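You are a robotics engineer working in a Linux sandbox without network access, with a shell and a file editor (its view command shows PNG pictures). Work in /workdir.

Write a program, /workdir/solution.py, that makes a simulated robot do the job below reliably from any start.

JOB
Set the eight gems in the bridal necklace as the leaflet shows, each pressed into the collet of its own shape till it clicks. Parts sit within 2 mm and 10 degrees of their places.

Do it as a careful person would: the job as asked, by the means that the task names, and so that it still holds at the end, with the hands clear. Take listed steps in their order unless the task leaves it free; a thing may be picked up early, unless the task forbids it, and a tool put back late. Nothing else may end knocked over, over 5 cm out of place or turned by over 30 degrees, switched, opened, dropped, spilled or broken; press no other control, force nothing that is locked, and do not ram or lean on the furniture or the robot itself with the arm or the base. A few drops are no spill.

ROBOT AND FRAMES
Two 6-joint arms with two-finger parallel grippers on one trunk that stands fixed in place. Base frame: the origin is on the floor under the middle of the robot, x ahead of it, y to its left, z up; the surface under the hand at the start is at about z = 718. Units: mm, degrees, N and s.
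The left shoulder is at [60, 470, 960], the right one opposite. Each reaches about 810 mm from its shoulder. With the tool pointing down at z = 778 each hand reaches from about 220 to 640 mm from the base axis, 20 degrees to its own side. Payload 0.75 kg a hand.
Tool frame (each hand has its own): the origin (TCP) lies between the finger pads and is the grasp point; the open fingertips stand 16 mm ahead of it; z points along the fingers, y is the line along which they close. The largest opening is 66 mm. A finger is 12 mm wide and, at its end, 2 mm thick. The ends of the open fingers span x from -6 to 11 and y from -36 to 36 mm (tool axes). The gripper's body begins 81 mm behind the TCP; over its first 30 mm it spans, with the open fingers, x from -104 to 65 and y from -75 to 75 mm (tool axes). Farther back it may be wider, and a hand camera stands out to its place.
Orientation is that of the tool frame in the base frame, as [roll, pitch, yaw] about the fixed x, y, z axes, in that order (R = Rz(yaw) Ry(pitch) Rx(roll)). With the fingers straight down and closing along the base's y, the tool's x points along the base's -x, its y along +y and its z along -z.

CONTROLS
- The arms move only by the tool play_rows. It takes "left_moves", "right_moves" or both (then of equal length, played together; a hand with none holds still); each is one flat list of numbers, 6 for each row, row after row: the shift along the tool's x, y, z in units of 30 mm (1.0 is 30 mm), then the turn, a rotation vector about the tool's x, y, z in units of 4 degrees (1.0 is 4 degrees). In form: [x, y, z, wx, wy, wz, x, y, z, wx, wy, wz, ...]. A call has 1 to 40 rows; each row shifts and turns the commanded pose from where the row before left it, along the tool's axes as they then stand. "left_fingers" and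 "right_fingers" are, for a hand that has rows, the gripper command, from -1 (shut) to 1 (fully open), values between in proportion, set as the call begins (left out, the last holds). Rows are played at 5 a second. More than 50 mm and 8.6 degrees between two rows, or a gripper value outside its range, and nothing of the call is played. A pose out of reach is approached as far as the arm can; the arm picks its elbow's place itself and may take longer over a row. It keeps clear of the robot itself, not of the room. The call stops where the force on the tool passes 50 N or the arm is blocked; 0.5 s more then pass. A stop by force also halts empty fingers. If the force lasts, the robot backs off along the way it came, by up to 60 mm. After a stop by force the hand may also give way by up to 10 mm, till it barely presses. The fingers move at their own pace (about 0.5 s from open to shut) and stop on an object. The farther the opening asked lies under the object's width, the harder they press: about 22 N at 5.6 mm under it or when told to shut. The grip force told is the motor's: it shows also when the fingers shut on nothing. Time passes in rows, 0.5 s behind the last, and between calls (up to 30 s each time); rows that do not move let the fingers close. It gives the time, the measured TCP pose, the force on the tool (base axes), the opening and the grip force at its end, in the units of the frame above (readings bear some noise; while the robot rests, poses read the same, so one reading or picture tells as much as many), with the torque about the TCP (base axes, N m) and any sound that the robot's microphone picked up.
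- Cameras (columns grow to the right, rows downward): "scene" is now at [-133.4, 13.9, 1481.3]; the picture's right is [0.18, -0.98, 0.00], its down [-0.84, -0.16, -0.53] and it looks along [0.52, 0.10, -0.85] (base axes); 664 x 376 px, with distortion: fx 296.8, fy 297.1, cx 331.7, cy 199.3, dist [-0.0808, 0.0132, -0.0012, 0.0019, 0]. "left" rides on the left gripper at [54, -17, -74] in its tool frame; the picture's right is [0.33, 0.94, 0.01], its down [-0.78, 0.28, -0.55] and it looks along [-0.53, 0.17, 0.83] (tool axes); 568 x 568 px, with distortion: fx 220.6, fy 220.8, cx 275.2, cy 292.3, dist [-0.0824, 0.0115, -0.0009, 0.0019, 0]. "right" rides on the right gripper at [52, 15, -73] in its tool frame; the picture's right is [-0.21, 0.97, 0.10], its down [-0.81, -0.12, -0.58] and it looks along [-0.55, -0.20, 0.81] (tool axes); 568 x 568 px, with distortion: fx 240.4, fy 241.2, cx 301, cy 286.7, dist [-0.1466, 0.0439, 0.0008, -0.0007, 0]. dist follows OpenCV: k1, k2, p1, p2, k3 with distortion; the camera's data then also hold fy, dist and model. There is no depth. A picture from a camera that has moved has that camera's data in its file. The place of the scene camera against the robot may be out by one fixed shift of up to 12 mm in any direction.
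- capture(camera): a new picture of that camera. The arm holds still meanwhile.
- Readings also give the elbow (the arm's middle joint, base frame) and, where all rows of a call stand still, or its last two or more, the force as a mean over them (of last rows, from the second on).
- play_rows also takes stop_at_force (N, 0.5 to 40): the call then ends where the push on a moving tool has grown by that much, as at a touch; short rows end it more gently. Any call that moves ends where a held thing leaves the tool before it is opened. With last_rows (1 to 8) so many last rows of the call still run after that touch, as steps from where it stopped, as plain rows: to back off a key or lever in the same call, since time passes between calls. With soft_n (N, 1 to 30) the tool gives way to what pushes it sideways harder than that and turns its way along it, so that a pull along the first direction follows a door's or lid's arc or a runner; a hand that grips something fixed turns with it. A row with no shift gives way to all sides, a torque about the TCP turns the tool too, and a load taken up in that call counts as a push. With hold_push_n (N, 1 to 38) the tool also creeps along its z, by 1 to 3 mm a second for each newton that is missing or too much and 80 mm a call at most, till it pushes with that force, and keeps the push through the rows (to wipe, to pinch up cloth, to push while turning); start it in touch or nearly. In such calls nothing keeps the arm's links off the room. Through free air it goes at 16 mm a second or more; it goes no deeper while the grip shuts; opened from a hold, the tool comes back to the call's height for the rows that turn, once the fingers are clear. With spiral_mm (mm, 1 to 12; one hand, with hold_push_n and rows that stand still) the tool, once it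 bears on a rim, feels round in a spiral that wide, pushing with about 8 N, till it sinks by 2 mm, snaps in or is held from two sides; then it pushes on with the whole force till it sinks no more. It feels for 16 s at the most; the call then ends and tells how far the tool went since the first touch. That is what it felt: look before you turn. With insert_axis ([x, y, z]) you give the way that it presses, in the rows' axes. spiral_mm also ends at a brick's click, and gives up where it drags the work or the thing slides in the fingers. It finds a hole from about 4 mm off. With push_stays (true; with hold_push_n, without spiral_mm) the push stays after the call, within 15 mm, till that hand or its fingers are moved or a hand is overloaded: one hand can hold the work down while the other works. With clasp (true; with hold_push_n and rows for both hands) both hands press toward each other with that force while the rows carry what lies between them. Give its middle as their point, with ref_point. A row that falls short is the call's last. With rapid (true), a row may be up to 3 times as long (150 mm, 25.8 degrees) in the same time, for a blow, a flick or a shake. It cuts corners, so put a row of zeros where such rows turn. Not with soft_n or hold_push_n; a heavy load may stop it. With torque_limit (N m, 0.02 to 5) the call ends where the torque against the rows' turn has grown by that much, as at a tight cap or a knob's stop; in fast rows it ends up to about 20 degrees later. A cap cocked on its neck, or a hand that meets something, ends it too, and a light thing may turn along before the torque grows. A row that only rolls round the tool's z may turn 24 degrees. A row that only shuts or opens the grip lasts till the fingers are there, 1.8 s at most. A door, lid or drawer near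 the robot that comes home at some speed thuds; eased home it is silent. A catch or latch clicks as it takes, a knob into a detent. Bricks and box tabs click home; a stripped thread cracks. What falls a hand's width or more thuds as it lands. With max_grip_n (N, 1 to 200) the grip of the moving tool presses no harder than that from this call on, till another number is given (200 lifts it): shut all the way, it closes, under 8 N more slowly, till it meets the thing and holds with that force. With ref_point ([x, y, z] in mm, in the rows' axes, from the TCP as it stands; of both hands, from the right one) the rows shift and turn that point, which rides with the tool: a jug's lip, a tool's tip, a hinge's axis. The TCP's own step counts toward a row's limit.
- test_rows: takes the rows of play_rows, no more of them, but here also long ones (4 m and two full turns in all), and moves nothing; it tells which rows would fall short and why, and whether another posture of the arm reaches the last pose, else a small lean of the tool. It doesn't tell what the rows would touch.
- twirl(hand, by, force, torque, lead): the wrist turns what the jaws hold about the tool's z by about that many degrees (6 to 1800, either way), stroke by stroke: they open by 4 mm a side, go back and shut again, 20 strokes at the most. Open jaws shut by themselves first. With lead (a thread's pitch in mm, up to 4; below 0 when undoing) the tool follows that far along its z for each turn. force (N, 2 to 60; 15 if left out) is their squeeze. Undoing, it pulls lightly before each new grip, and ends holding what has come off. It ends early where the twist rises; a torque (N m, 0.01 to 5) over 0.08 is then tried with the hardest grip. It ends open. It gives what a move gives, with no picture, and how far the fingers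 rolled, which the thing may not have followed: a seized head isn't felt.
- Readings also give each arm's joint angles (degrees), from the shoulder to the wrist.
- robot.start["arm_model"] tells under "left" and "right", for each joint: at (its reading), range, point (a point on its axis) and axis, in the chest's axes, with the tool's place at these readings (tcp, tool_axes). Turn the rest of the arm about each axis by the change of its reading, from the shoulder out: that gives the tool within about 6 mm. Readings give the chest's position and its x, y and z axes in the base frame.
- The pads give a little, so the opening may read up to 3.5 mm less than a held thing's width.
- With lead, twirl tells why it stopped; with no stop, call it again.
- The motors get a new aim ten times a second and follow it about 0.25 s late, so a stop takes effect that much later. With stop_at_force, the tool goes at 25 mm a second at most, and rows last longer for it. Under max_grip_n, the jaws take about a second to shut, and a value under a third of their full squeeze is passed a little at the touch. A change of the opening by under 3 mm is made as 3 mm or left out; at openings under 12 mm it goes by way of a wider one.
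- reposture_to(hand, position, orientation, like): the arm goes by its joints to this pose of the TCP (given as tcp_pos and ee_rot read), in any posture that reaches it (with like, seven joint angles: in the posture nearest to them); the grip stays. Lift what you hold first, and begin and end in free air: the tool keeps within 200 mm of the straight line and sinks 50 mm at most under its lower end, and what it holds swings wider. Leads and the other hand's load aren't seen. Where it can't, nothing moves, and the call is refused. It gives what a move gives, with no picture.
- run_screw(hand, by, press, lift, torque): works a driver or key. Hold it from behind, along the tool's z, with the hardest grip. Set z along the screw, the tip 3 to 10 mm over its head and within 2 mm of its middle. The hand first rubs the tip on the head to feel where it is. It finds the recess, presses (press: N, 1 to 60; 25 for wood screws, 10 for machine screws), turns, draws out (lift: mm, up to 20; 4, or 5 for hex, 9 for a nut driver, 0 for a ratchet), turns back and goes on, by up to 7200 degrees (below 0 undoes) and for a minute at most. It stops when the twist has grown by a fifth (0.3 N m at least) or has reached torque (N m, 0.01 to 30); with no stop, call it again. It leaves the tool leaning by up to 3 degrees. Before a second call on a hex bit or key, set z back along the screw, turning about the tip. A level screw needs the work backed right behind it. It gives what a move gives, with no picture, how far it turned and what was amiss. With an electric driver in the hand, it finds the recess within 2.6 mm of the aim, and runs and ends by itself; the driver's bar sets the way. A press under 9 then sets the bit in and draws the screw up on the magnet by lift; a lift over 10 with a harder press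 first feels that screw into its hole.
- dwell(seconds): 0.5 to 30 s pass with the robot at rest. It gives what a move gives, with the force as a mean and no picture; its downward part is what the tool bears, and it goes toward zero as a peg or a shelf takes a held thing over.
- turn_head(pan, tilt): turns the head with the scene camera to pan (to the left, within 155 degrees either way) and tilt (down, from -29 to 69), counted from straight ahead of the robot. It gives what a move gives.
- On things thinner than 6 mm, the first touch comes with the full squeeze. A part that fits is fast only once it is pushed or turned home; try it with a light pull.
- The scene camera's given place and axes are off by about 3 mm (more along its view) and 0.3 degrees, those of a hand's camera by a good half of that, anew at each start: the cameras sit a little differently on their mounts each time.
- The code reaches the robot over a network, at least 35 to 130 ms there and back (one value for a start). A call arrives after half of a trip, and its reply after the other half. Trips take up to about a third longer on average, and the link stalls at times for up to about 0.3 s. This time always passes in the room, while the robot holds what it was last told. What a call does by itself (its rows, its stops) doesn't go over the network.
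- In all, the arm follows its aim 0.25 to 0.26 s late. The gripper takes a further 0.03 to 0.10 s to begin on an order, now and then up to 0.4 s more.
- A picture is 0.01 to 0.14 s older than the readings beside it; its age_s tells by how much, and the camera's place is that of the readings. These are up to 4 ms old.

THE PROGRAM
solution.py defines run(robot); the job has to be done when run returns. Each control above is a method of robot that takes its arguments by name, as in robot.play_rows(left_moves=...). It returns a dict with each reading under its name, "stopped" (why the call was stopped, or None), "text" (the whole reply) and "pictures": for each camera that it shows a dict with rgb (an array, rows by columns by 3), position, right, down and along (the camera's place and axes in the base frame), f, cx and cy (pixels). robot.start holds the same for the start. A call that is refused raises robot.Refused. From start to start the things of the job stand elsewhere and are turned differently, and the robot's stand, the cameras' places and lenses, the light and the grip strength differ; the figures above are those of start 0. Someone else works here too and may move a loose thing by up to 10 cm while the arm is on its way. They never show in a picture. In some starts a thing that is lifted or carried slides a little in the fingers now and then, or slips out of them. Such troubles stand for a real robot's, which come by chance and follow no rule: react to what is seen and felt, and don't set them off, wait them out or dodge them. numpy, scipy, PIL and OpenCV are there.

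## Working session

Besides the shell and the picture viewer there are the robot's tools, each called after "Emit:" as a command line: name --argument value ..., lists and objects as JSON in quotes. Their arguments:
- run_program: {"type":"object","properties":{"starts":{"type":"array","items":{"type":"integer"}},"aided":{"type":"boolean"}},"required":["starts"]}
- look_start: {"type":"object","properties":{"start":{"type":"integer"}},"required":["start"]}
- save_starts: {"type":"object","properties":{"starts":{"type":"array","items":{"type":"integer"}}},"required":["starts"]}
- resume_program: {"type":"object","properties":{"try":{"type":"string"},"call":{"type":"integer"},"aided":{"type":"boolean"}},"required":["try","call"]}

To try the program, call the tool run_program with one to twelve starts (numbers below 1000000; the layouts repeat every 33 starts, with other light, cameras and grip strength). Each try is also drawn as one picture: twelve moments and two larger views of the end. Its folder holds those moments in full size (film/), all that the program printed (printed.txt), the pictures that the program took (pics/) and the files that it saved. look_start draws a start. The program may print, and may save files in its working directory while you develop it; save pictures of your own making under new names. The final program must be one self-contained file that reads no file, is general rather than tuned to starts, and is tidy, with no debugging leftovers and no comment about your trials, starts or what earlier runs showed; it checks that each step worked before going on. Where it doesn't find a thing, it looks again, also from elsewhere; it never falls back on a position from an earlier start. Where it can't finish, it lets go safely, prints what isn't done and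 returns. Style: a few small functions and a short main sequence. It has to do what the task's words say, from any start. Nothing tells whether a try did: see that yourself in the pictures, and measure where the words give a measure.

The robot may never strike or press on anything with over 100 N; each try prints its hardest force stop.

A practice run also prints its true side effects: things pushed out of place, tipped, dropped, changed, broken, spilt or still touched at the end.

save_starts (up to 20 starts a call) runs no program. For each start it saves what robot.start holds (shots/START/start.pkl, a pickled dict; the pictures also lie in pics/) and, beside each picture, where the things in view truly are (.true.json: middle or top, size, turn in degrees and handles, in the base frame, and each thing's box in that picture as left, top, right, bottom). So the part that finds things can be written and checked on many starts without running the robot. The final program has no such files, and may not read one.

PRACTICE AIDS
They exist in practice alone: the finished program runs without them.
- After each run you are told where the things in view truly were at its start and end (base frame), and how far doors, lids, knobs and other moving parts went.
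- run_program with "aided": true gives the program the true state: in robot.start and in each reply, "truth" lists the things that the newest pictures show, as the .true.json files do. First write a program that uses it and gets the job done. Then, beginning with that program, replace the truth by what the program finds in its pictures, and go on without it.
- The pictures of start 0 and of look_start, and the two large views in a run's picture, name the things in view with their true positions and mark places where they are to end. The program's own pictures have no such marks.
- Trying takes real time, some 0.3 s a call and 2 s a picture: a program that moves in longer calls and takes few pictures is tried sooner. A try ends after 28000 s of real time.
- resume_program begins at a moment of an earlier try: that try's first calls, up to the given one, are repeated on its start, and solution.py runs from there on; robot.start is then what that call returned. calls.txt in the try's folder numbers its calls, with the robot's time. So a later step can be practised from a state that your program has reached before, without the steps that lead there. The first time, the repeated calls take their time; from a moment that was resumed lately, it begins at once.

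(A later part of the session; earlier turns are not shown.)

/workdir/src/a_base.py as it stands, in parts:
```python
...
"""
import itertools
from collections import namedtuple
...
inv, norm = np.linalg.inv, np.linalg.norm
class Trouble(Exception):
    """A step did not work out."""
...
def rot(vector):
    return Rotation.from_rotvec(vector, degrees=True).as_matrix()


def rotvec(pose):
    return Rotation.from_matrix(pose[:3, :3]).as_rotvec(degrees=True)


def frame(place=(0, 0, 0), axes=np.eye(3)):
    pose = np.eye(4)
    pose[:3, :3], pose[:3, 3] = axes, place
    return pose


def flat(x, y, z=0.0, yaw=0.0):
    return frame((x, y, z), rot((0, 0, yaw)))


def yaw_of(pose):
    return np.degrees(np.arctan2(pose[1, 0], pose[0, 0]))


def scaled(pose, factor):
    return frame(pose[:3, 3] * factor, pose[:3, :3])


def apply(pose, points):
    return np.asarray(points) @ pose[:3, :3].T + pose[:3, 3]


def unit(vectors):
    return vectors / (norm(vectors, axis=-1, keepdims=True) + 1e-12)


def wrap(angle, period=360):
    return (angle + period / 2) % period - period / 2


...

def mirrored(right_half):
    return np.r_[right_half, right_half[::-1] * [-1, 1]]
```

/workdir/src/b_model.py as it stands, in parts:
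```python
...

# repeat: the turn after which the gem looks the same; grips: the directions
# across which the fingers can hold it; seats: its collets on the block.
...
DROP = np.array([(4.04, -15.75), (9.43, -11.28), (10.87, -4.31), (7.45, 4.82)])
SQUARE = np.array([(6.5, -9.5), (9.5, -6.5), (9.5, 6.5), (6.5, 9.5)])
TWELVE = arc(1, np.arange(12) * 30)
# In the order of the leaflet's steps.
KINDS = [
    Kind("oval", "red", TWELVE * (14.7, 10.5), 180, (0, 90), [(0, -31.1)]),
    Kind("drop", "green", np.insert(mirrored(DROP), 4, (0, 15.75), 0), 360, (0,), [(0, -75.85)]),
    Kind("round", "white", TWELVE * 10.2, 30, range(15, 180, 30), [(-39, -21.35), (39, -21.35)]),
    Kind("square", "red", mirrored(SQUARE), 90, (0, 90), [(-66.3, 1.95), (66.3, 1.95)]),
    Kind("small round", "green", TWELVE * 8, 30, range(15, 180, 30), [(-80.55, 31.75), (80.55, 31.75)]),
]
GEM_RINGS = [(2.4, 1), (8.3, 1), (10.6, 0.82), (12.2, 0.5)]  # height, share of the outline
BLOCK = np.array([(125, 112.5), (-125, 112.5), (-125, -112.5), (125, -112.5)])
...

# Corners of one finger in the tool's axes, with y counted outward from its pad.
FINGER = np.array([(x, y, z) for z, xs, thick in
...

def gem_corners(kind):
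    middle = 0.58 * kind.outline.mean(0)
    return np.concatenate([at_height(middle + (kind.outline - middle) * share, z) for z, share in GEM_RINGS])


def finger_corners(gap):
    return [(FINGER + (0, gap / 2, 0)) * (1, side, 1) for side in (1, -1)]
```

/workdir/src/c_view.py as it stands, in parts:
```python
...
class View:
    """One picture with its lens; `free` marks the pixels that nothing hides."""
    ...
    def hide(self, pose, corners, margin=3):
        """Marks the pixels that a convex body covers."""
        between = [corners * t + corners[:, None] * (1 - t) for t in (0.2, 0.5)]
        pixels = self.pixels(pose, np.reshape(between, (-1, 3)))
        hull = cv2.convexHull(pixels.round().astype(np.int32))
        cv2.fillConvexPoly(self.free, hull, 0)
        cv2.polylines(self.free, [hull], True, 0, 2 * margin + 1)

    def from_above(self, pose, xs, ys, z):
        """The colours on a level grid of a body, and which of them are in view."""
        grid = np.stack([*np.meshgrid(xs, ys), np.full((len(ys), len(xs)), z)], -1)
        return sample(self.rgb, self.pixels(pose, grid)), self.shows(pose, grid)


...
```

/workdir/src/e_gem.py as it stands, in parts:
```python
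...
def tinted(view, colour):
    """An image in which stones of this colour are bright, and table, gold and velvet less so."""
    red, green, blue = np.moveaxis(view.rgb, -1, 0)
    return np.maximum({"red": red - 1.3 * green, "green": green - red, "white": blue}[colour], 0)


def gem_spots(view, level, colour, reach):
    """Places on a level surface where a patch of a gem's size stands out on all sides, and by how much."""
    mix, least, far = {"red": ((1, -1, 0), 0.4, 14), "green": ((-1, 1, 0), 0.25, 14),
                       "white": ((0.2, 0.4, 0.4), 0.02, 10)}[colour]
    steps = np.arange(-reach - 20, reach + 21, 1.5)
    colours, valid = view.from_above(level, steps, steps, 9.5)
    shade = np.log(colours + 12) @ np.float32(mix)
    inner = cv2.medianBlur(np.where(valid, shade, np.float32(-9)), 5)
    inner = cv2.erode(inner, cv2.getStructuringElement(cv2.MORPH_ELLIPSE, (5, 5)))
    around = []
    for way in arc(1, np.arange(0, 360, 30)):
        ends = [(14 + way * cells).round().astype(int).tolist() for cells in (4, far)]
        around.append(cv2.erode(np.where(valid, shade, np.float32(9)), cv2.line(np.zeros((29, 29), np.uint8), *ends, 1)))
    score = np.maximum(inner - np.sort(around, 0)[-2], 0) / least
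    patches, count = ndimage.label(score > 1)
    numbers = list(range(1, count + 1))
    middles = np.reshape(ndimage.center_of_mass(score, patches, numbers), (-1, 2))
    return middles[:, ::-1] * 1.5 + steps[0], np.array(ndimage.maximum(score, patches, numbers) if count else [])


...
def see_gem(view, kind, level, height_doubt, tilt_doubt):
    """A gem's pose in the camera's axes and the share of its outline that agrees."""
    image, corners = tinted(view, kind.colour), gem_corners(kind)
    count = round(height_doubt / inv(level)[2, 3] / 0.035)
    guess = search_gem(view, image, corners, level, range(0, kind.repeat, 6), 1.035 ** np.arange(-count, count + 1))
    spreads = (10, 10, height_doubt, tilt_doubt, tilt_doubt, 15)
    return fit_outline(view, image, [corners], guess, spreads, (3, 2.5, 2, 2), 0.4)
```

```bash
cd /workdir && export OMP_NUM_THREADS=1 && python3 - <<'E'
p='src/a_base.py';s=open(p).read()
s=s.replace('''def yaw_of(pose):''','''def raised(pose, height):
    return flat(0, 0, height) @ pose


def yaw_of(pose):''')
s=s.replace('''def mirrored(right_half):''','''def box(xs, ys, zs):
    return np.array(list(itertools.product(xs, ys, zs)), float)


def mirrored(right_half):''')
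open(p,'w').write(s)

p='src/b_model.py';s=open(p).read()
a=s.index('# repeat:');b=s.index('DROP =')
s=s[:a]+'''# repeat: the turn after which the gem looks the same; grips: the directions across
# which the fingers hold it well; waist: where they take it; seats: its collets.
Kind = namedtuple("Kind", "name colour outline repeat grips waist seats")

'''+s[b:]
a=s.index('KINDS = [');b=s.index('GEM_RINGS')
s=s[:a]+'''KINDS = [
    Kind("oval", "red", TWELVE * (14.7, 10.5), 180, (0, 90), (0, 0), [(0, -31.1)]),
    Kind("drop", "green", np.insert(mirrored(DROP), 4, (0, 15.75), 0), 360, (0, 180), (0, -3.8), [(0, -75.85)]),
    Kind("round", "white", TWELVE * 10.2, 30, (15,), (0, 0), [(-39, -21.35), (39, -21.35)]),
    Kind("square", "red", mirrored(SQUARE), 90, (0,), (0, 0), [(-66.3, 1.95), (66.3, 1.95)]),
    Kind("small round", "green", TWELVE * 8, 30, (15,), (0, 0), [(-80.55, 31.75), (80.55, 31.75)]),
]
'''+s[b:]
a=s.index('# Corners of one finger');b=s.index('def gem_corners')
s=s[:a]+'''# Corners of one finger in the tool's axes, from its tip up, with y counted outward from its pad.
FINGER = np.concatenate([box(xs, (0, thick), [z]) for z, xs, thick in
                         [(16, (-1.7, 9), 0.66), (-14, (-5, 15.3), 12.7), (-42, (-9, 24), 23), (-81, (-13, 37), 25)]])
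TIP = np.array([3.6, 0, 16])
HOUSING = np.r_[box((-104, -60), (-21, 21), [-96]), box((-30, 30), (-75, 75), [-81])]
DOWN = np.diag([-1.0, 1, -1])


'''+s[b:]
open(p,'w').write(s)

p='src/e_gem.py';s=open(p).read()
a=s.index('    red, green, blue = ');b=s.index('def gem_spots')
s=s[:a]+'''    red, green, blue = np.moveaxis(view.rgb, -1, 0)
    tint = {"red": red - green - 0.6 * np.maximum(green - blue, 0), "green": green - red, "white": blue}
    return 16 * np.sqrt(np.maximum(tint[colour], 0) + 5)


'''+s[b:]
s=s.replace("(3, 2.5, 2, 2), 0.4)","(3, 2.5, 2, 2), 0.25)")
open(p,'w').write(s)
E
cat > src/f_arm.py <<'E'
# ---------------------------------------------------------------- an arm

JOINTS = [0, 1, 3, 4, 5, 6]  # waist, shoulder, elbow, forearm roll, wrist pitch, wrist roll
SLACK = np.array([0.15, 0.2, 0.42, 0.22, 0.28, 0.2])  # by how much friction makes each joint trail
SLACK_PER_MM = np.array([0, 0.0013, 0, 0, 0, 0])  # of reach
RUN_UP = np.array([0.25, 0.2, 0.4, 0.4, 0.4, 0.4])
STIFFNESS = np.array([5000, 4800, 5300, 4000, 6000, 4000])  # N mm per degree


def angle_about(axis, a, b):
    return np.degrees(np.arctan2(np.linalg.det([axis, a, b]), a @ b - (a @ axis) * (b @ axis)))


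class Linkage:
    """The kinematics of one arm."""

    def __init__(self, start, side):
        model = start["arm_model"][side]
        chest = frame(start["chest position"], np.transpose(start["chest axes"]))
        self.first, points, axes = (np.array(model[key], float)[JOINTS] for key in ("at", "point", "axis"))
        self.points, self.axes = apply(chest, points), unit(axes) @ chest[:3, :3].T
        self.first_pose = chest @ frame(model["tcp"], Rotation.from_matrix(model["tool_axes"]).inv().as_matrix())

    def pose_at(self, joints):
        pose = np.eye(4)
        for turn, point in zip(rot(self.axes * (joints - self.first)[:, None]), self.points):
            pose = pose @ frame(point - turn @ point, turn)
        return pose @ self.first_pose

    def joints_for(self, pose):
        """Joint angles with the elbow up; the elbow comes out straight for a pose out of reach."""
        axes, (shoulder, elbow, wrist) = self.axes, self.points[[1, 2, 4]]
        motion = pose @ inv(self.first_pose)
        upper, fore, goal = elbow - shoulder, wrist - elbow, apply(motion, wrist) - shoulder
        turn = np.zeros(6)
        turn[0] = angle_about(axes[0], upper + fore, goal)
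        bend = (goal @ goal - upper @ upper - fore @ fore) / (2 * norm(upper) * norm(fore))
        turn[2] = np.degrees(np.arccos(np.clip(bend, -1, 1))) - angle_about(axes[2], upper, fore)
        waist, bent = rot(axes[0] * turn[0]), rot(axes[2] * turn[2])
        turn[1] = angle_about(axes[1], upper + bent @ fore, waist.T @ goal)
        rest = (waist @ rot(axes[1] * turn[1]) @ bent).T @ motion[:3, :3]
        pitch, last = angle_about(axes[4], axes[3], axes[5]), rest @ axes[5]
        turn[4] = np.sign(pitch) * np.degrees(np.arccos(np.clip(axes[3] @ last, -1, 1))) - pitch
        pitched = rot(axes[4] * turn[4])
        turn[3] = angle_about(axes[3], pitched @ axes[5], last)
        turn[5] = angle_about(axes[5], axes[4], (rot(axes[3] * turn[3]) @ pitched).T @ rest @ axes[4])
        return wrap(self.first + turn)

    def outward(self, place):
        return place[:2] - self.points[1, :2]


class Arm:
    """One arm with its camera. Its poses are the readings put right by what it has seen."""

    def __init__(self, robot, side):
        self.robot, self.side, self.reply = robot, side, robot.start
        self.links = Linkage(robot.start, side)
        self.told = self.aimed = self.links.first  # the last command, with and without the slack
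        self.sense = np.zeros(6)  # the way each joint last turned
        self.sag = np.zeros(6)
        self.shift, self.skew = np.zeros(3), np.zeros(3)
        self.mount = inv(View(robot.start["pictures"][side]).read) @ self.read_pose()
        self.white = np.ones(3, np.float32)
        self.clicked = False

    def reading(self, name):
        return np.array(self.reply[f"{self.side}_{name}"], float)

    def read_pose(self):
        axes = Rotation.from_euler("xyz", self.reading("ee_rot"), degrees=True).as_matrix()
        return frame(self.reading("tcp_pos"), axes)

    def waist_axes(self, place):
        return rot((0, 0, np.degrees(np.arctan2(*self.links.outward(place)[::-1]))))

    def pose(self):
        read = self.read_pose()
        place = read[:3, 3] + self.shift
        return frame(place, rot(self.waist_axes(place) @ self.skew) @ read[:3, :3])

    def is_at(self, pose):
        """Takes note of where the tool truly is."""
        read = self.read_pose()
        self.shift = pose[:3, 3] - read[:3, 3]
        self.skew = self.waist_axes(pose[:3, 3]).T @ rotvec(pose @ inv(read))

    def joints_for(self, pose):
        unskew = rot(-self.waist_axes(pose[:3, 3]) @ self.skew)
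        return self.links.joints_for(frame(pose[:3, 3] - self.shift, unskew @ pose[:3, :3]))

    def send(self, commands, gap=None):
        """Plays joint commands as rows; gap is the opening to ask of the fingers."""
        poses = [self.links.pose_at(joints) for joints in [self.told, *commands]]
        steps = [inv(a) @ b for a, b in zip(poses, poses[1:])]
        call = {f"{self.side}_moves": np.ravel([[s[:3, 3] / 30, rotvec(s) / 4] for s in steps]).tolist()}
        if gap is not None:
            call[f"{self.side}_fingers"] = float(np.clip(gap / 33 - 1, -1, 1))
        self.reply = self.robot.play_rows(**call)
        self.told = commands[-1]
        self.clicked |= bool(re.search("heard:.*(snap|click)", self.reply["text"]))
        if self.reply["stopped"]:
            self.told = self.aimed = self.links.joints_for(self.read_pose())
            self.sense = np.zeros(6)
            raise Trouble(f"the {self.side} arm stopped: {self.reply['stopped']}")

    def follow(self, path, gap=None, trust=0.0):
        """Moves through joint angles, allowing for friction and sag; trust: how much to learn of the sag."""
        commands = []
        for joints in np.array(path) - self.sag:
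            self.sense = np.clip(self.sense + (joints - self.aimed) / 0.1, -1, 1)
            self.aimed = joints
            reach = norm(self.links.outward(self.links.pose_at(joints)[:3, 3]))
            commands.append(joints + self.sense * (SLACK + SLACK_PER_MM * reach))
        for first in range(0, len(commands), 40):
            self.send(commands[first:first + 40], gap)
        self.sag = self.sag + trust * (self.links.joints_for(self.read_pose()) - path[-1])

    def move(self, *poses, gap=None, step=28):
        """Goes through the poses, the joints turning evenly and the height changing evenly between them."""
        path = [self.aimed + self.sag]
        for pose in poses:
            start, end = path[-1], self.joints_for(pose)
            rough = [self.links.pose_at(joints) for joints in np.linspace(start, end, 9)]
            pace = max(max(norm(b[:3, 3] - a[:3, 3]) / step, norm(rotvec(inv(a) @ b)) / 6)
                       for a, b in zip(rough, rough[1:]))
            for share in np.linspace(0, 1, int(8 * pace) + 2)[1:]:
                between = self.links.pose_at(start + share * (end - start))
                between[2, 3] = rough[0][2, 3] + share * (rough[-1][2, 3] - rough[0][2, 3])
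                path.append(self.links.joints_for(between))
        self.follow(path[1:], gap, trust=1)

    def settle(self, pose, within, tries=4):
        """Comes down onto a pose with the same run-up in every joint, till the reading agrees."""
        goal, above = self.joints_for(pose), self.joints_for(raised(pose, 3))
        back = above - RUN_UP * np.sign(goal - above + 0.01)
        for _ in range(tries):
            here = self.pose()
            start = self.joints_for(raised(here, max(pose[2, 3] + 3 - here[2, 3], 0)))
            self.follow([start, start, (start + back) / 2, back, back, (back + above) / 2, above, goal], trust=0.6)
            print("      settle", self.pose()[:3, 3] - pose[:3, 3])  #DEV
            if norm(self.pose()[:3, 3] - pose[:3, 3]) < within:
                break

    def sink(self, depth):
        """Lowers the aim; gives how far the tool stays above it."""
        aim = self.links.pose_at(self.aimed + self.sag)
        self.follow([self.links.joints_for(raised(aim, -d)) for d in np.linspace(0, depth, int(depth / 4) + 2)[1:]])
        return self.read_pose()[2, 3] - aim[2, 3] + depth

    def touch_down(self, distance):
        """Goes down till the tool rests lightly on something that is about this far below it."""
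        for depth in (distance + 4, 4, 4, 4, 4):
            if self.sink(depth) > 2.5:
                return
        raise Trouble("felt nothing under the hand")

    def push(self, force):
        """Sets the joints' springs so that the tool presses straight down with this force."""
        joints = self.links.joints_for(self.read_pose())
        places = np.array([self.links.pose_at(joints + step)[:3, 3] for step in 0.01 * np.eye(7, 6)])
        levers = np.degrees(places[:6] - places[6]) / 0.01
        change = levers @ ((self.reading("force") - (0, 0, force)) * (0.5, 0.5, 1)) / STIFFNESS
        self.aimed = self.aimed + change
        self.send([self.told + share * change for share in (0.25, 0.5, 0.75, 1, 1)])

    def grip(self, gap):
        self.send([self.told] * 3, gap)

    def look(self, mask_fingers=True):
        view = View(self.robot.capture(camera=self.side)["pictures"][self.side])
        view.rgb /= self.white
        view.place = self.pose() @ inv(self.mount)
        for finger in finger_corners(self.reading("finger_gap")) * mask_fingers:
            view.hide(self.mount, finger[:12], 2)
            view.hide(self.mount, finger[8:], 4)
        return view


E
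sed -i 's/^import itertools$/import itertools\nimport re/' src/a_base.py
cat > src/g_bench.py <<'E'
# ---------------------------------------------------------------- the map of the bench

TABLE_Z = 718  # roughly; the block tells it exactly
WORK_AREA = flat(450, 0, TABLE_Z)
VIEWPOINTS = [(410, 90), (240, 120), (420, 340), (250, 400)]  # for the left hand; the last is its rest


class Gem:
    def __init__(self, kind, pose):
        self.kind, self.pose = kind, pose


class Bench:
    """What is known of the work: the block's pose, the parts' size and where the gems are."""

    def __init__(self, robot):
        self.arms = [Arm(robot, "left"), Arm(robot, "right")]
        self.size, self.block = 1.0, None
        self.loose, self.set = [], []

    def in_view(self, view, pose):
        return scaled(inv(view.place) @ pose, 1 / self.size)

    def in_room(self, view, pose):
        return view.place @ scaled(pose, self.size)

    def on_block(self, x, y, z, yaw=0):
        return self.block @ scaled(flat(x, y, z, yaw), self.size)

    def block_place(self, points):
        return apply(inv(self.block), points) / self.size


def viewpoint(arm, x, y, yaw=0):
    sign = 1 if arm.side == "left" else -1
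    return flat(x, sign * y, TABLE_Z + 210, sign * yaw) @ frame(axes=DOWN)


def calibrate_camera(arm, views):
    """Finds the camera's colour cast from the table and its true mounting from the fingertips."""
    steps = np.arange(-250, 250, 8)
    table = [colours[valid] for colours, valid in (v.from_above(inv(v.place) @ WORK_AREA, steps, steps, 0) for v in views)]
    table = np.concatenate(table) + 1
    cast = np.median((table / table[:, 1:2])[table[:, 1] >= np.median(table[:, 1])], 0)
    tips = [finger[:8] for finger in finger_corners(arm.reading("finger_gap"))]
    ...
E
```

```text
(no output)
```

```bash
cd /workdir && ls && wc -l src/*.py && cat build.py && cat src/a_base.py src/b_model.py
```

```text
an1.py
an2.py
ba0.py
ba1.py
ba2.py
build.py
carve.py
closeups.py
dev
gemposes.pkl
kin.py
lay.py
lib.py
mont.py
old
par.pkl
pics
poses0.pkl
r2.py
rect0.py
runs
shots
solution.py
src
start0
startblock.pkl
sz.py
t1.py
t10.py
t11.py
t12.py
t13.py
t14.py
t15.py
t16.py
t2.py
t3.py
t4.py
t5.py
t6.py
t7.py
t8.py
t9.py
tab.py
tab.txt
velvet.pkl
vis.py
  100 src/a_base.py
   47 src/b_model.py
  136 src/c_view.py
  115 src/d_block.py
   54 src/e_gem.py
  179 src/f_arm.py
   46 src/g_bench.py
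  677 total
import glob,sys
src=''.join(open(f).read() for f in sorted(glob.glob('/workdir/src/*.py')))
if len(sys.argv)>1:
    src+=''.join('\n'+open(f'/workdir/dev/{f}.py').read() for f in ['log']+sys.argv[1:])
else:
    src=''.join(l for l in src.splitlines(True) if '#DEV' not in l).rstrip()+'\n'
open('/workdir/solution.py','w').write(src)
"""Sets the eight gems of the bridal necklace, guided by the hand cameras.

The parts are modelled in the units of a setting block that is 250 wide; their
true size is measured at each start. Poses are 4 x 4 matrices, angles degrees.
"""
import itertools
import re
from collections import namedtuple

import cv2
import numpy as np
from scipy import ndimage
from scipy.optimize import least_squares
from scipy.spatial.transform import Rotation

inv, norm = np.linalg.inv, np.linalg.norm


class Trouble(Exception):
    """A step did not work out."""


# ---------------------------------------------------------------- geometry

def rot(vector):
    return Rotation.from_rotvec(vector, degrees=True).as_matrix()


def rotvec(pose):
    return Rotation.from_matrix(pose[:3, :3]).as_rotvec(degrees=True)


def frame(place=(0, 0, 0), axes=np.eye(3)):
    pose = np.eye(4)
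    pose[:3, :3], pose[:3, 3] = axes, place
    return pose


def flat(x, y, z=0.0, yaw=0.0):
    return frame((x, y, z), rot((0, 0, yaw)))


def raised(pose, height):
    return flat(0, 0, height) @ pose


def yaw_of(pose):
    return np.degrees(np.arctan2(pose[1, 0], pose[0, 0]))


def scaled(pose, factor):
    return frame(pose[:3, 3] * factor, pose[:3, :3])


def apply(pose, points):
    return np.asarray(points) @ pose[:3, :3].T + pose[:3, 3]


def unit(vectors):
    return vectors / (norm(vectors, axis=-1, keepdims=True) + 1e-12)


def wrap(angle, period=360):
    return (angle + period / 2) % period - period / 2


def at_height(points, z):
    return np.c_[points, np.full(len(points), z)]


def arc(radius, angles, centre=(0, 0)):
    return radius * np.c_[np.cos(np.radians(angles)), np.sin(np.radians(angles))] + centre


def grown(outline, margin):
    """An anticlockwise polygon with each side moved outward by margin."""
    along = unit(np.roll(outline, -1, 0) - outline)
    out = np.c_[along[:, 1], -along[:, 0]]
    before = np.roll(out, 1, 0)
    return outline + margin * (out + before) / (1 + (out * before).sum(1))[:, None]


def along_sides(corners, spacing, closed=True):
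    """Points on the sides of a polygon, each with the normal to its left."""
    rows = []
    for a, b in list(zip(corners, np.roll(corners, -1, 0)))[:None if closed else -1]:
        count = max(1, int(norm(b - a) / spacing))
        dx, dy = unit(b - a)
        rows += [[*(a + (b - a) * (i + 1) / (count + 1)), -dy, dx] for i in range(count)]
    return np.array(rows)


def box(xs, ys, zs):
    return np.array(list(itertools.product(xs, ys, zs)), float)


def mirrored(right_half):
    return np.r_[right_half, right_half[::-1] * [-1, 1]]


# ---------------------------------------------------------------- the parts

# repeat: the turn after which the gem looks the same; grips: the directions across
# which the fingers hold it well; waist: where they take it; seats: its collets.
Kind = namedtuple("Kind", "name colour outline repeat grips waist seats")

DROP = np.array([(4.04, -15.75), (9.43, -11.28), (10.87, -4.31), (7.45, 4.82)])
SQUARE = np.array([(6.5, -9.5), (9.5, -6.5), (9.5, 6.5), (6.5, 9.5)])
TWELVE = arc(1, np.arange(12) * 30)

# In the order of the leaflet's steps.
KINDS = [
    Kind("oval", "red", TWELVE * (14.7, 10.5), 180, (0, 90), (0, 0), [(0, -31.1)]),
    Kind("drop", "green", np.insert(mirrored(DROP), 4, (0, 15.75), 0), 360, (0, 180), (0, -3.8), [(0, -75.85)]),
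    Kind("round", "white", TWELVE * 10.2, 30, (15,), (0, 0), [(-39, -21.35), (39, -21.35)]),
    Kind("square", "red", mirrored(SQUARE), 90, (0,), (0, 0), [(-66.3, 1.95), (66.3, 1.95)]),
    Kind("small round", "green", TWELVE * 8, 30, (15,), (0, 0), [(-80.55, 31.75), (80.55, 31.75)]),
]
GEM_RINGS = [(2.4, 1), (8.3, 1), (10.6, 0.82), (12.2, 0.5)]  # height, share of the outline
BLOCK = np.array([(125, 112.5), (-125, 112.5), (-125, -112.5), (125, -112.5)])
BLOCK_SIDE = np.r_[arc(3, [-75, -50, -25, 0], (-3, 3)), arc(3, [0, 25, 50], (-3, 19)),
                   arc(1.5, [45, 65, 85], (-5.5, 24.5))]  # outward offset, height
VELVET_Z, PLATE_Z, RIM_Z, PLAY = 26, 27.6, 31.5, 1.03
COLLAR = np.r_[arc(97.55, np.linspace(179.2, 360.8, 61), (0, 46.9)),
               arc(68.2, np.linspace(353.5, 186.5, 51), (0, 57.1))]
PENDANT = grown(KINDS[1].outline, 6.28) + KINDS[1].seats[0]
HOLES = [grown(kind.outline, PLAY) + seat for kind in KINDS for seat in kind.seats]
PEARLS = at_height(mirrored(arc(np.polyval([-0.00168, 0.0516, 100.41], np.arange(27))[:, None],
                                np.polyval([-0.00274, 3.223, -82.01], np.arange(27)), (0, 46.75))), 28.45)

# Corners of one finger in the tool's axes, from its tip up, with y counted outward from its pad.
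FINGER = np.concatenate([box(xs, (0, thick), [z]) for z, xs, thick in
                         [(16, (-1.7, 9), 0.66), (-14, (-5, 15.3), 12.7), (-42, (-9, 24), 23), (-81, (-13, 37), 25)]])
TIP = np.array([3.6, 0, 16])
HOUSING = np.r_[box((-104, -60), (-21, 21), [-96]), box((-30, 30), (-75, 75), [-81])]
DOWN = np.diag([-1.0, 1, -1])


def gem_corners(kind):
    middle = 0.58 * kind.outline.mean(0)
    return np.concatenate([at_height(middle + (kind.outline - middle) * share, z) for z, share in GEM_RINGS])


def finger_corners(gap):
    return [(FINGER + (0, gap / 2, 0)) * (1, side, 1) for side in (1, -1)]
```

```bash
cd /workdir && cat src/c_view.py src/d_block.py src/e_gem.py
```

```text
# ---------------------------------------------------------------- pictures

class View:
    """One picture with its lens; `free` marks the pixels that nothing hides."""

    def __init__(self, picture):
        self.rgb = cv2.GaussianBlur(np.asarray(picture["rgb"], np.float32), (0, 0), 0.6)
        self.focal = np.array([picture["f"], picture.get("fy", picture["f"])])
        self.centre = np.array([picture["cx"], picture["cy"]])
        self.dist = np.array(picture.get("dist", np.zeros(5)), float)
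        axes = np.array([picture["right"], picture["down"], picture["along"]]).T
        self.read = frame(picture["position"], Rotation.from_matrix(axes).as_matrix())
        self.free = np.zeros(self.rgb.shape[:2], np.float32)
        self.free[3:-3, 3:-3] = 1

    def pixels(self, pose, points):
        """Where the points of a body show, given its pose in the camera's axes."""
        c = apply(pose, points)
        depth = np.maximum(c[..., 2], np.hypot(c[..., 0], c[..., 1]) / 3 + 1e-6)
        x, y = c[..., 0] / depth, c[..., 1] / depth
        k1, k2, p1, p2, k3 = self.dist
        r = np.minimum(x * x + y * y, 3.5)
        g = 1 + r * (k1 + r * (k2 + r * k3))
        return np.stack([x * g + 2 * p1 * x * y + p2 * (r + 2 * x * x),
                         y * g + 2 * p2 * x * y + p1 * (r + 2 * y * y)], -1) * self.focal + self.centre

    def shows(self, pose, points):
        c = apply(pose, points)
        ahead = np.hypot(c[..., 0], c[..., 1]) < 1.75 * c[..., 2]
        return ahead & (sample(self.free, self.pixels(pose, points)) > 0.99)

    def hide(self, pose, corners, margin=3):
        """Marks the pixels that a convex body covers."""
        between = [corners * t + corners[:, None] * (1 - t) for t in (0.2, 0.5)]
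        pixels = self.pixels(pose, np.reshape(between, (-1, 3)))
        hull = cv2.convexHull(pixels.round().astype(np.int32))
        cv2.fillConvexPoly(self.free, hull, 0)
        cv2.polylines(self.free, [hull], True, 0, 2 * margin + 1)

    def from_above(self, pose, xs, ys, z):
        """The colours on a level grid of a body, and which of them are in view."""
        grid = np.stack([*np.meshgrid(xs, ys), np.full((len(ys), len(xs)), z)], -1)
        return sample(self.rgb, self.pixels(pose, grid)), self.shows(pose, grid)


def sample(image, pixels):
    grid = np.asarray(pixels, np.float32)
    grid = grid.reshape(len(grid) if grid.ndim > 1 else 1, -1, 2)
    values = cv2.remap(image, grid, None, cv2.INTER_LINEAR, borderMode=cv2.BORDER_REPLICATE)
    return values.reshape(np.shape(pixels)[:-1] + image.shape[2:])


def peak_offset(before, peak, after):
    return np.clip(0.5 * (before - after) / np.minimum(before - 2 * peak + after, -1e-9), -1, 1)


def strongest(response, steps, least):
    """For each row the place of its best peak, nearer ones favoured, and its strength."""
    inner = response[:, 1:-1]
    peaks = inner * (inner >= response[:, :-2]) * (inner > response[:, 2:]) * (inner > least)
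    best = (peaks / (1 + 2 * (steps[1:-1] / steps[-1]) ** 2)).argmax(1)
    rows = np.arange(len(best))
    fine = peak_offset(*(response[rows, best + i] for i in range(3)))
    return steps[best + 1] + fine * (steps[1] - steps[0]), peaks[rows, best]


def picture_normals(view, pose, points, tangents, sides):
    """Pixels of edge points and the normals there that point to the given side."""
    pixels = view.pixels(pose, points)
    along = unit(view.pixels(pose, points + 0.1 * tangents) - pixels)
    normals = np.c_[along[:, 1], -along[:, 0]]
    towards = ((view.pixels(pose, points + 0.1 * sides) - pixels) * normals).sum(1)
    return pixels, normals * np.sign(towards)[:, None]


def robust_fit(misfit, spreads, tolerance, start=None):
    """Gauss-Newton with Cauchy weights; spreads are the prior sizes of the unknowns."""
    spreads = np.asarray(spreads, float)
    x = np.zeros(len(spreads)) if start is None else np.array(start, float)
    error = misfit(x)
    slopes = np.array([(misfit(x + step) - error) / 1e-3 for step in 1e-3 * np.eye(len(x))]).T
    prior, change = (tolerance / spreads) ** 2, np.zeros(len(x))
    for width in tolerance * np.array([4, 3, 2, 1.5, 1, 1, 1, 1]):
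        weighted = slopes.T / (1 + ((error + slopes @ change) / width) ** 2)
        change = -np.linalg.solve(weighted @ slopes + np.diag(prior), weighted @ error + prior * x)
    return x + change


def masked_match(image, valid, pattern, inside):
    """Correlation of a pattern with the valid pixels, less where few of them overlap."""
    def total(a, b):
        return cv2.matchTemplate(np.float32(a * valid), np.float32(b * inside), cv2.TM_CCORR)
    count = np.maximum(total(1, 1), 1)
    a, b = total(image, 1), total(1, pattern)
    spread = (total(image ** 2, 1) - a * a / count + 1) * (total(1, pattern ** 2) - b * b / count + 1)
    correlation = (total(image, pattern) - a * b / count) / np.sqrt(np.maximum(spread, 1))
    return correlation * (count / inside.sum()) ** 0.3


def outline_of(view, pose, corners, count=64):
    """Points spread along the outline of a convex body, their pixels and outward normals."""
    seen = view.pixels(pose, corners)
    a = cv2.convexHull(np.float32(seen), returnPoints=False).ravel()
    b = np.roll(a, -1)
    walked = np.r_[0, np.cumsum(norm(seen[b] - seen[a], axis=1))]
    side, share = np.divmod(np.interp((np.arange(count) + 0.5) / count, walked / walked[-1],
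                                      np.arange(len(walked))), 1)
    a, b = a[side.astype(int)], b[side.astype(int)]
    points = corners[a] + share[:, None] * (corners[b] - corners[a])
    return points, view.pixels(pose, points), unit(seen[b] - seen[a])[:, ::-1] * (1, -1)


def fit_outline(view, image, bodies, guess, spreads, reaches, least):
    """Fits convex bodies that are brighter in the image than what is round them.

    spreads: how far they may be shifted along and turned about their own axes.
    Gives their pose in the camera's axes and the share of the outline that agrees.
    """
    x = np.zeros(6)
    for reach in reaches:
        pose = guess @ frame(x[:3], rot(x[3:]))
        points, pixels, normals = map(np.concatenate, zip(*(outline_of(view, pose, b) for b in bodies)))
        visible = view.shows(pose, points)
        steps = np.arange(-reach, reach + 0.01, 0.5)
        profiles = sample(image, pixels[:, None] + steps[:, None] * normals[:, None])
        offsets, fall = strongest(-ndimage.gaussian_filter1d(profiles, 1, order=1, mode="nearest"), steps, least)
        found, edges = visible & (fall > 0), pixels + offsets[:, None] * normals

        def misfit(x):
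            return ((view.pixels(guess @ frame(x[:3], rot(x[3:])), points) - edges) * normals).sum(1)[found]

        x = robust_fit(misfit, np.divide(spreads, 3), max(0.4, reach / 5), x)
    view.edges = edges[found]  #DEV
    return guess @ frame(x[:3], rot(x[3:])), (abs(misfit(x)) < 0.7).sum() / max(visible.sum(), len(points) / 3)


# ---------------------------------------------------------------- seeing the block

GOLD_EDGES = np.concatenate(
    [at_height(along_sides(outline, 3.5), PLATE_Z) for outline in (COLLAR, PENDANT)]
    + [at_height(along_sides(hole[::-1], 2.3), RIM_Z) for hole in HOLES])
BLOCK_EDGES = along_sides(BLOCK[::-1].astype(float), 7)


def block_pattern(yaw, size, cell):
    """The brightness of the block from above, and which cells belong to it."""
    half = int(195 / cell)
    pattern = np.zeros((2 * half + 1,) * 2, np.uint8)
    layers = [(grown(BLOCK, 12), 250), (BLOCK, 20), (COLLAR, 220), (PENDANT, 220)]
    for outline, shade in layers + [(hole, 70) for hole in HOLES]:
        corners = apply(flat(0, 0, 0, yaw), at_height(outline, 0))[:, :2] * size / cell + half
        cv2.fillPoly(pattern, [(corners * 16).round().astype(np.int32)], shade, shift=4)
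    return cv2.GaussianBlur(pattern / 200, (0, 0), 0.8), pattern > 0


def detail(image, valid, width):
    """An image less most of its local mean."""
    weight = cv2.GaussianBlur(np.float32(valid), (0, 0), width) + 1e-3
    mean = cv2.GaussianBlur(np.float32(image * valid), (0, 0), width) / weight
    return image - 0.8 * mean - 0.2 * image[valid].mean()


def search_block(view, guess, shift, yaws, cell):
    """The pose near a guess at which the block's pattern matches best."""
    steps = np.arange(-int((195 + shift) / cell), int((195 + shift) / cell) + 1) * cell
    colours, valid = view.from_above(guess, steps, steps, PLATE_Z)
    if not valid.any():
        return guess
    image = detail(np.log(colours[..., 1] + 15), valid, 14 / cell)
    tries = []
    for yaw, size in itertools.product(yaws, (0.92, 0.96, 1, 1.04, 1.08)):
        pattern, inside = block_pattern(yaw, size, cell)
        score = masked_match(image, valid, detail(pattern, inside, 14 / cell), inside)
        _, best, _, place = cv2.minMaxLoc(score)
        tries.append((best, *((np.array(place) - len(score) // 2) * cell), yaw, size))
    _, x, y, yaw, size = max(tries)
    return scaled(guess @ flat(x, y, PLATE_Z, yaw), 1 / size) @ flat(0, 0, -PLATE_Z)


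def block_edges(pose, sharp_only):
    """Points on the block's edges as this pose shows them, and their brighter sides."""
    eye = inv(pose)[:3, 3]
    gold = GOLD_EDGES
    if sharp_only:
        gold = gold[((eye[:2] - gold[:, :2]) * gold[:, 2:4]).sum(1) > -0.05 * eye[2]]
    outside = ((eye[:2] - BLOCK_EDGES[:, :2]) * BLOCK_EDGES[:, 2:]).sum(1)
    rim = BLOCK_SIDE[((BLOCK_SIDE[:, 0] - outside[:, None]) / (eye[2] - BLOCK_SIDE[:, 1])).argmax(1)]
    outline = np.c_[BLOCK_EDGES[:, :2] + rim[:, :1] * BLOCK_EDGES[:, 2:], rim[:, 1]]
    return np.r_[gold[:, [0, 1, 4]], outline], at_height(np.r_[gold[:, 2:4], BLOCK_EDGES[:, 2:]], 0)


def find_pearls(view, pose):
    """The seed pearls that show near their expected places, and their pixels."""
    sight = unit(PEARLS - inv(pose)[:3, 3])
    across = unit(np.cross(sight, (0, 1, 0)))
    up = np.cross(sight, across)
    a, b = np.meshgrid(*[np.linspace(-6, 6, 25)] * 2)
    patches = PEARLS[:, None, None] + a[..., None] * across[:, None, None] + b[..., None] * up[:, None, None]
    shade = 16 * np.sqrt(sample(view.rgb, view.pixels(pose, patches))[..., 2])
    spot = ndimage.gaussian_filter(shade, (0, 2, 2)) - ndimage.gaussian_filter(shade, (0, 3.4, 3.4))
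    n = np.arange(len(PEARLS))
    i, j = np.divmod(np.where(np.hypot(a, b) < 2.8, spot, -99).reshape(len(n), -1).argmax(1), 25)
    peak = spot[n, i, j]
    da = a[i, j] + 0.5 * peak_offset(spot[n, i, j - 1], peak, spot[n, i, j + 1])
    db = b[i, j] + 0.5 * peak_offset(spot[n, i - 1, j], peak, spot[n, i + 1, j])
    apart = norm(np.gradient(view.pixels(pose, PEARLS), axis=0), axis=1) > 5
    found = view.shows(pose, PEARLS) & apart & (peak > 6) & (np.hypot(da, db) < 2.2)
    return PEARLS[found], view.pixels(pose, PEARLS + da[:, None] * across + db[:, None] * up)[found]


def fit_block(view, pose):
    """Refines the block's pose in the camera's axes; also gives the share of edges that agree."""
    for reach in (10, 7, 5, 3, 2.5, 2.5):
        points, sides = block_edges(pose, reach < 4)
        visible = view.shows(pose, points)
        if visible.sum() < 50:
            return pose, 0
        points, sides = points[visible], sides[visible]
        pixels, normals = picture_normals(view, pose, points, np.cross(sides, (0, 0, 1)), sides)
        steps = np.arange(-reach, reach + 0.01, 0.5)
        green = sample(view.rgb, pixels[:, None] + steps[:, None] * normals[:, None])[..., 1]
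        offsets, strength = strongest(ndimage.gaussian_filter1d(green, 1, order=1, mode="nearest"), steps, 2)
        found = strength > 0
        edges = pixels + offsets[:, None] * normals
        pearls, spots = find_pearls(view, pose) if reach < 4 else (PEARLS[:0], np.zeros((0, 2)))

        def misfit(x):
            moved = pose @ frame(x[:3], rot(x[3:6]))
            across = ((view.pixels(moved, points) - edges) * normals).sum(1) + x[6] - 0.2
            return np.r_[across[found], (view.pixels(moved, pearls) - spots).ravel()]

        x = robust_fit(misfit, [10, 10, 10, 2, 2, 4, 0.1], max(0.35, reach / 4 - 0.5))
        agreeing = (abs(misfit(x)[:found.sum()]) < 0.8).sum() / len(points)
        pose = pose @ frame(x[:3], rot(x[3:6]))
    return pose, agreeing


def see_block(view, guess, shift=25, turn=6):
    """The block's pose in the camera's axes, or None where it does not show well enough."""
    pose, agreeing = fit_block(view, guess)
    if agreeing < 0.75:
        cell = 1.5 if shift < 50 else 3
        found = search_block(view, guess, shift, np.arange(-turn, turn + 1, 2 * cell), cell)
        if cell > 2:
            found = search_block(view, found, 10, (-3, 0, 3), 1.5)
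        again = fit_block(view, fit_block(view, found)[0])
        pose, agreeing = max((pose, agreeing), again, key=lambda fit: fit[1])
    view.agreeing = agreeing  #DEV
    return pose if agreeing > 0.6 else None


# ---------------------------------------------------------------- seeing a gem

def tinted(view, colour):
    """An image in which stones of this colour are bright, and table, gold and velvet less so."""
    red, green, blue = np.moveaxis(view.rgb, -1, 0)
    tint = {"red": red - green - 0.6 * np.maximum(green - blue, 0), "green": green - red, "white": blue}
    return 16 * np.sqrt(np.maximum(tint[colour], 0) + 5)


def gem_spots(view, level, colour, reach):
    """Places on a level surface where a patch of a gem's size stands out on all sides, and by how much."""
    mix, least, far = {"red": ((1, -1, 0), 0.4, 14), "green": ((-1, 1, 0), 0.25, 14),
                       "white": ((0.2, 0.4, 0.4), 0.02, 10)}[colour]
    steps = np.arange(-reach - 20, reach + 21, 1.5)
    colours, valid = view.from_above(level, steps, steps, 9.5)
    shade = np.log(colours + 12) @ np.float32(mix)
    inner = cv2.medianBlur(np.where(valid, shade, np.float32(-9)), 5)
    inner = cv2.erode(inner, cv2.getStructuringElement(cv2.MORPH_ELLIPSE, (5, 5)))
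    around = []
    for way in arc(1, np.arange(0, 360, 30)):
        ends = [(14 + way * cells).round().astype(int).tolist() for cells in (4, far)]
        around.append(cv2.erode(np.where(valid, shade, np.float32(9)), cv2.line(np.zeros((29, 29), np.uint8), *ends, 1)))
    score = np.maximum(inner - np.sort(around, 0)[-2], 0) / least
    patches, count = ndimage.label(score > 1)
    numbers = list(range(1, count + 1))
    middles = np.reshape(ndimage.center_of_mass(score, patches, numbers), (-1, 2))
    return middles[:, ::-1] * 1.5 + steps[0], np.array(ndimage.maximum(score, patches, numbers) if count else [])


def search_gem(view, image, corners, level, yaws, sizes):
    """The upright pose near the origin of a level surface at which a gem's outline matches best."""
    slope = np.stack([ndimage.gaussian_filter(image, 1, order) for order in ((0, 1), (1, 0))], -1)
    slope *= view.free[..., None] / np.sqrt(norm(slope, axis=-1, keepdims=True) + 1)
    places = at_height(np.mgrid[-5:5.1:0.625, -5:5.1:0.625].reshape(2, -1).T, 9.5)
    middles, tries = view.pixels(level, places), []
    for yaw in yaws:
        _, pixels, normals = outline_of(view, level @ flat(0, 0, 0, yaw), corners, 32)
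        for size in sizes:
            along = sample(slope, middles[:, None] + (pixels - middles[len(places) // 2]) * size)
            score = -np.einsum("ijk,jk->i", along, normals)
            tries.append((score.max(), *places[score.argmax()], yaw, size))
    *place, size = max(tries)[1:]
    return scaled(level @ flat(*place), 1 / size) @ flat(0, 0, -9.5)


def see_gem(view, kind, level, height_doubt, tilt_doubt):
    """A gem's pose in the camera's axes and the share of its outline that agrees."""
    image, corners = tinted(view, kind.colour), gem_corners(kind)
    count = round(height_doubt / inv(level)[2, 3] / 0.035)
    guess = search_gem(view, image, corners, level, range(0, kind.repeat, 6), 1.035 ** np.arange(-count, count + 1))
    spreads = (10, 10, height_doubt, tilt_doubt, tilt_doubt, 15)
    return fit_outline(view, image, [corners], guess, spreads, (3, 2.5, 2, 2), 0.25)
```

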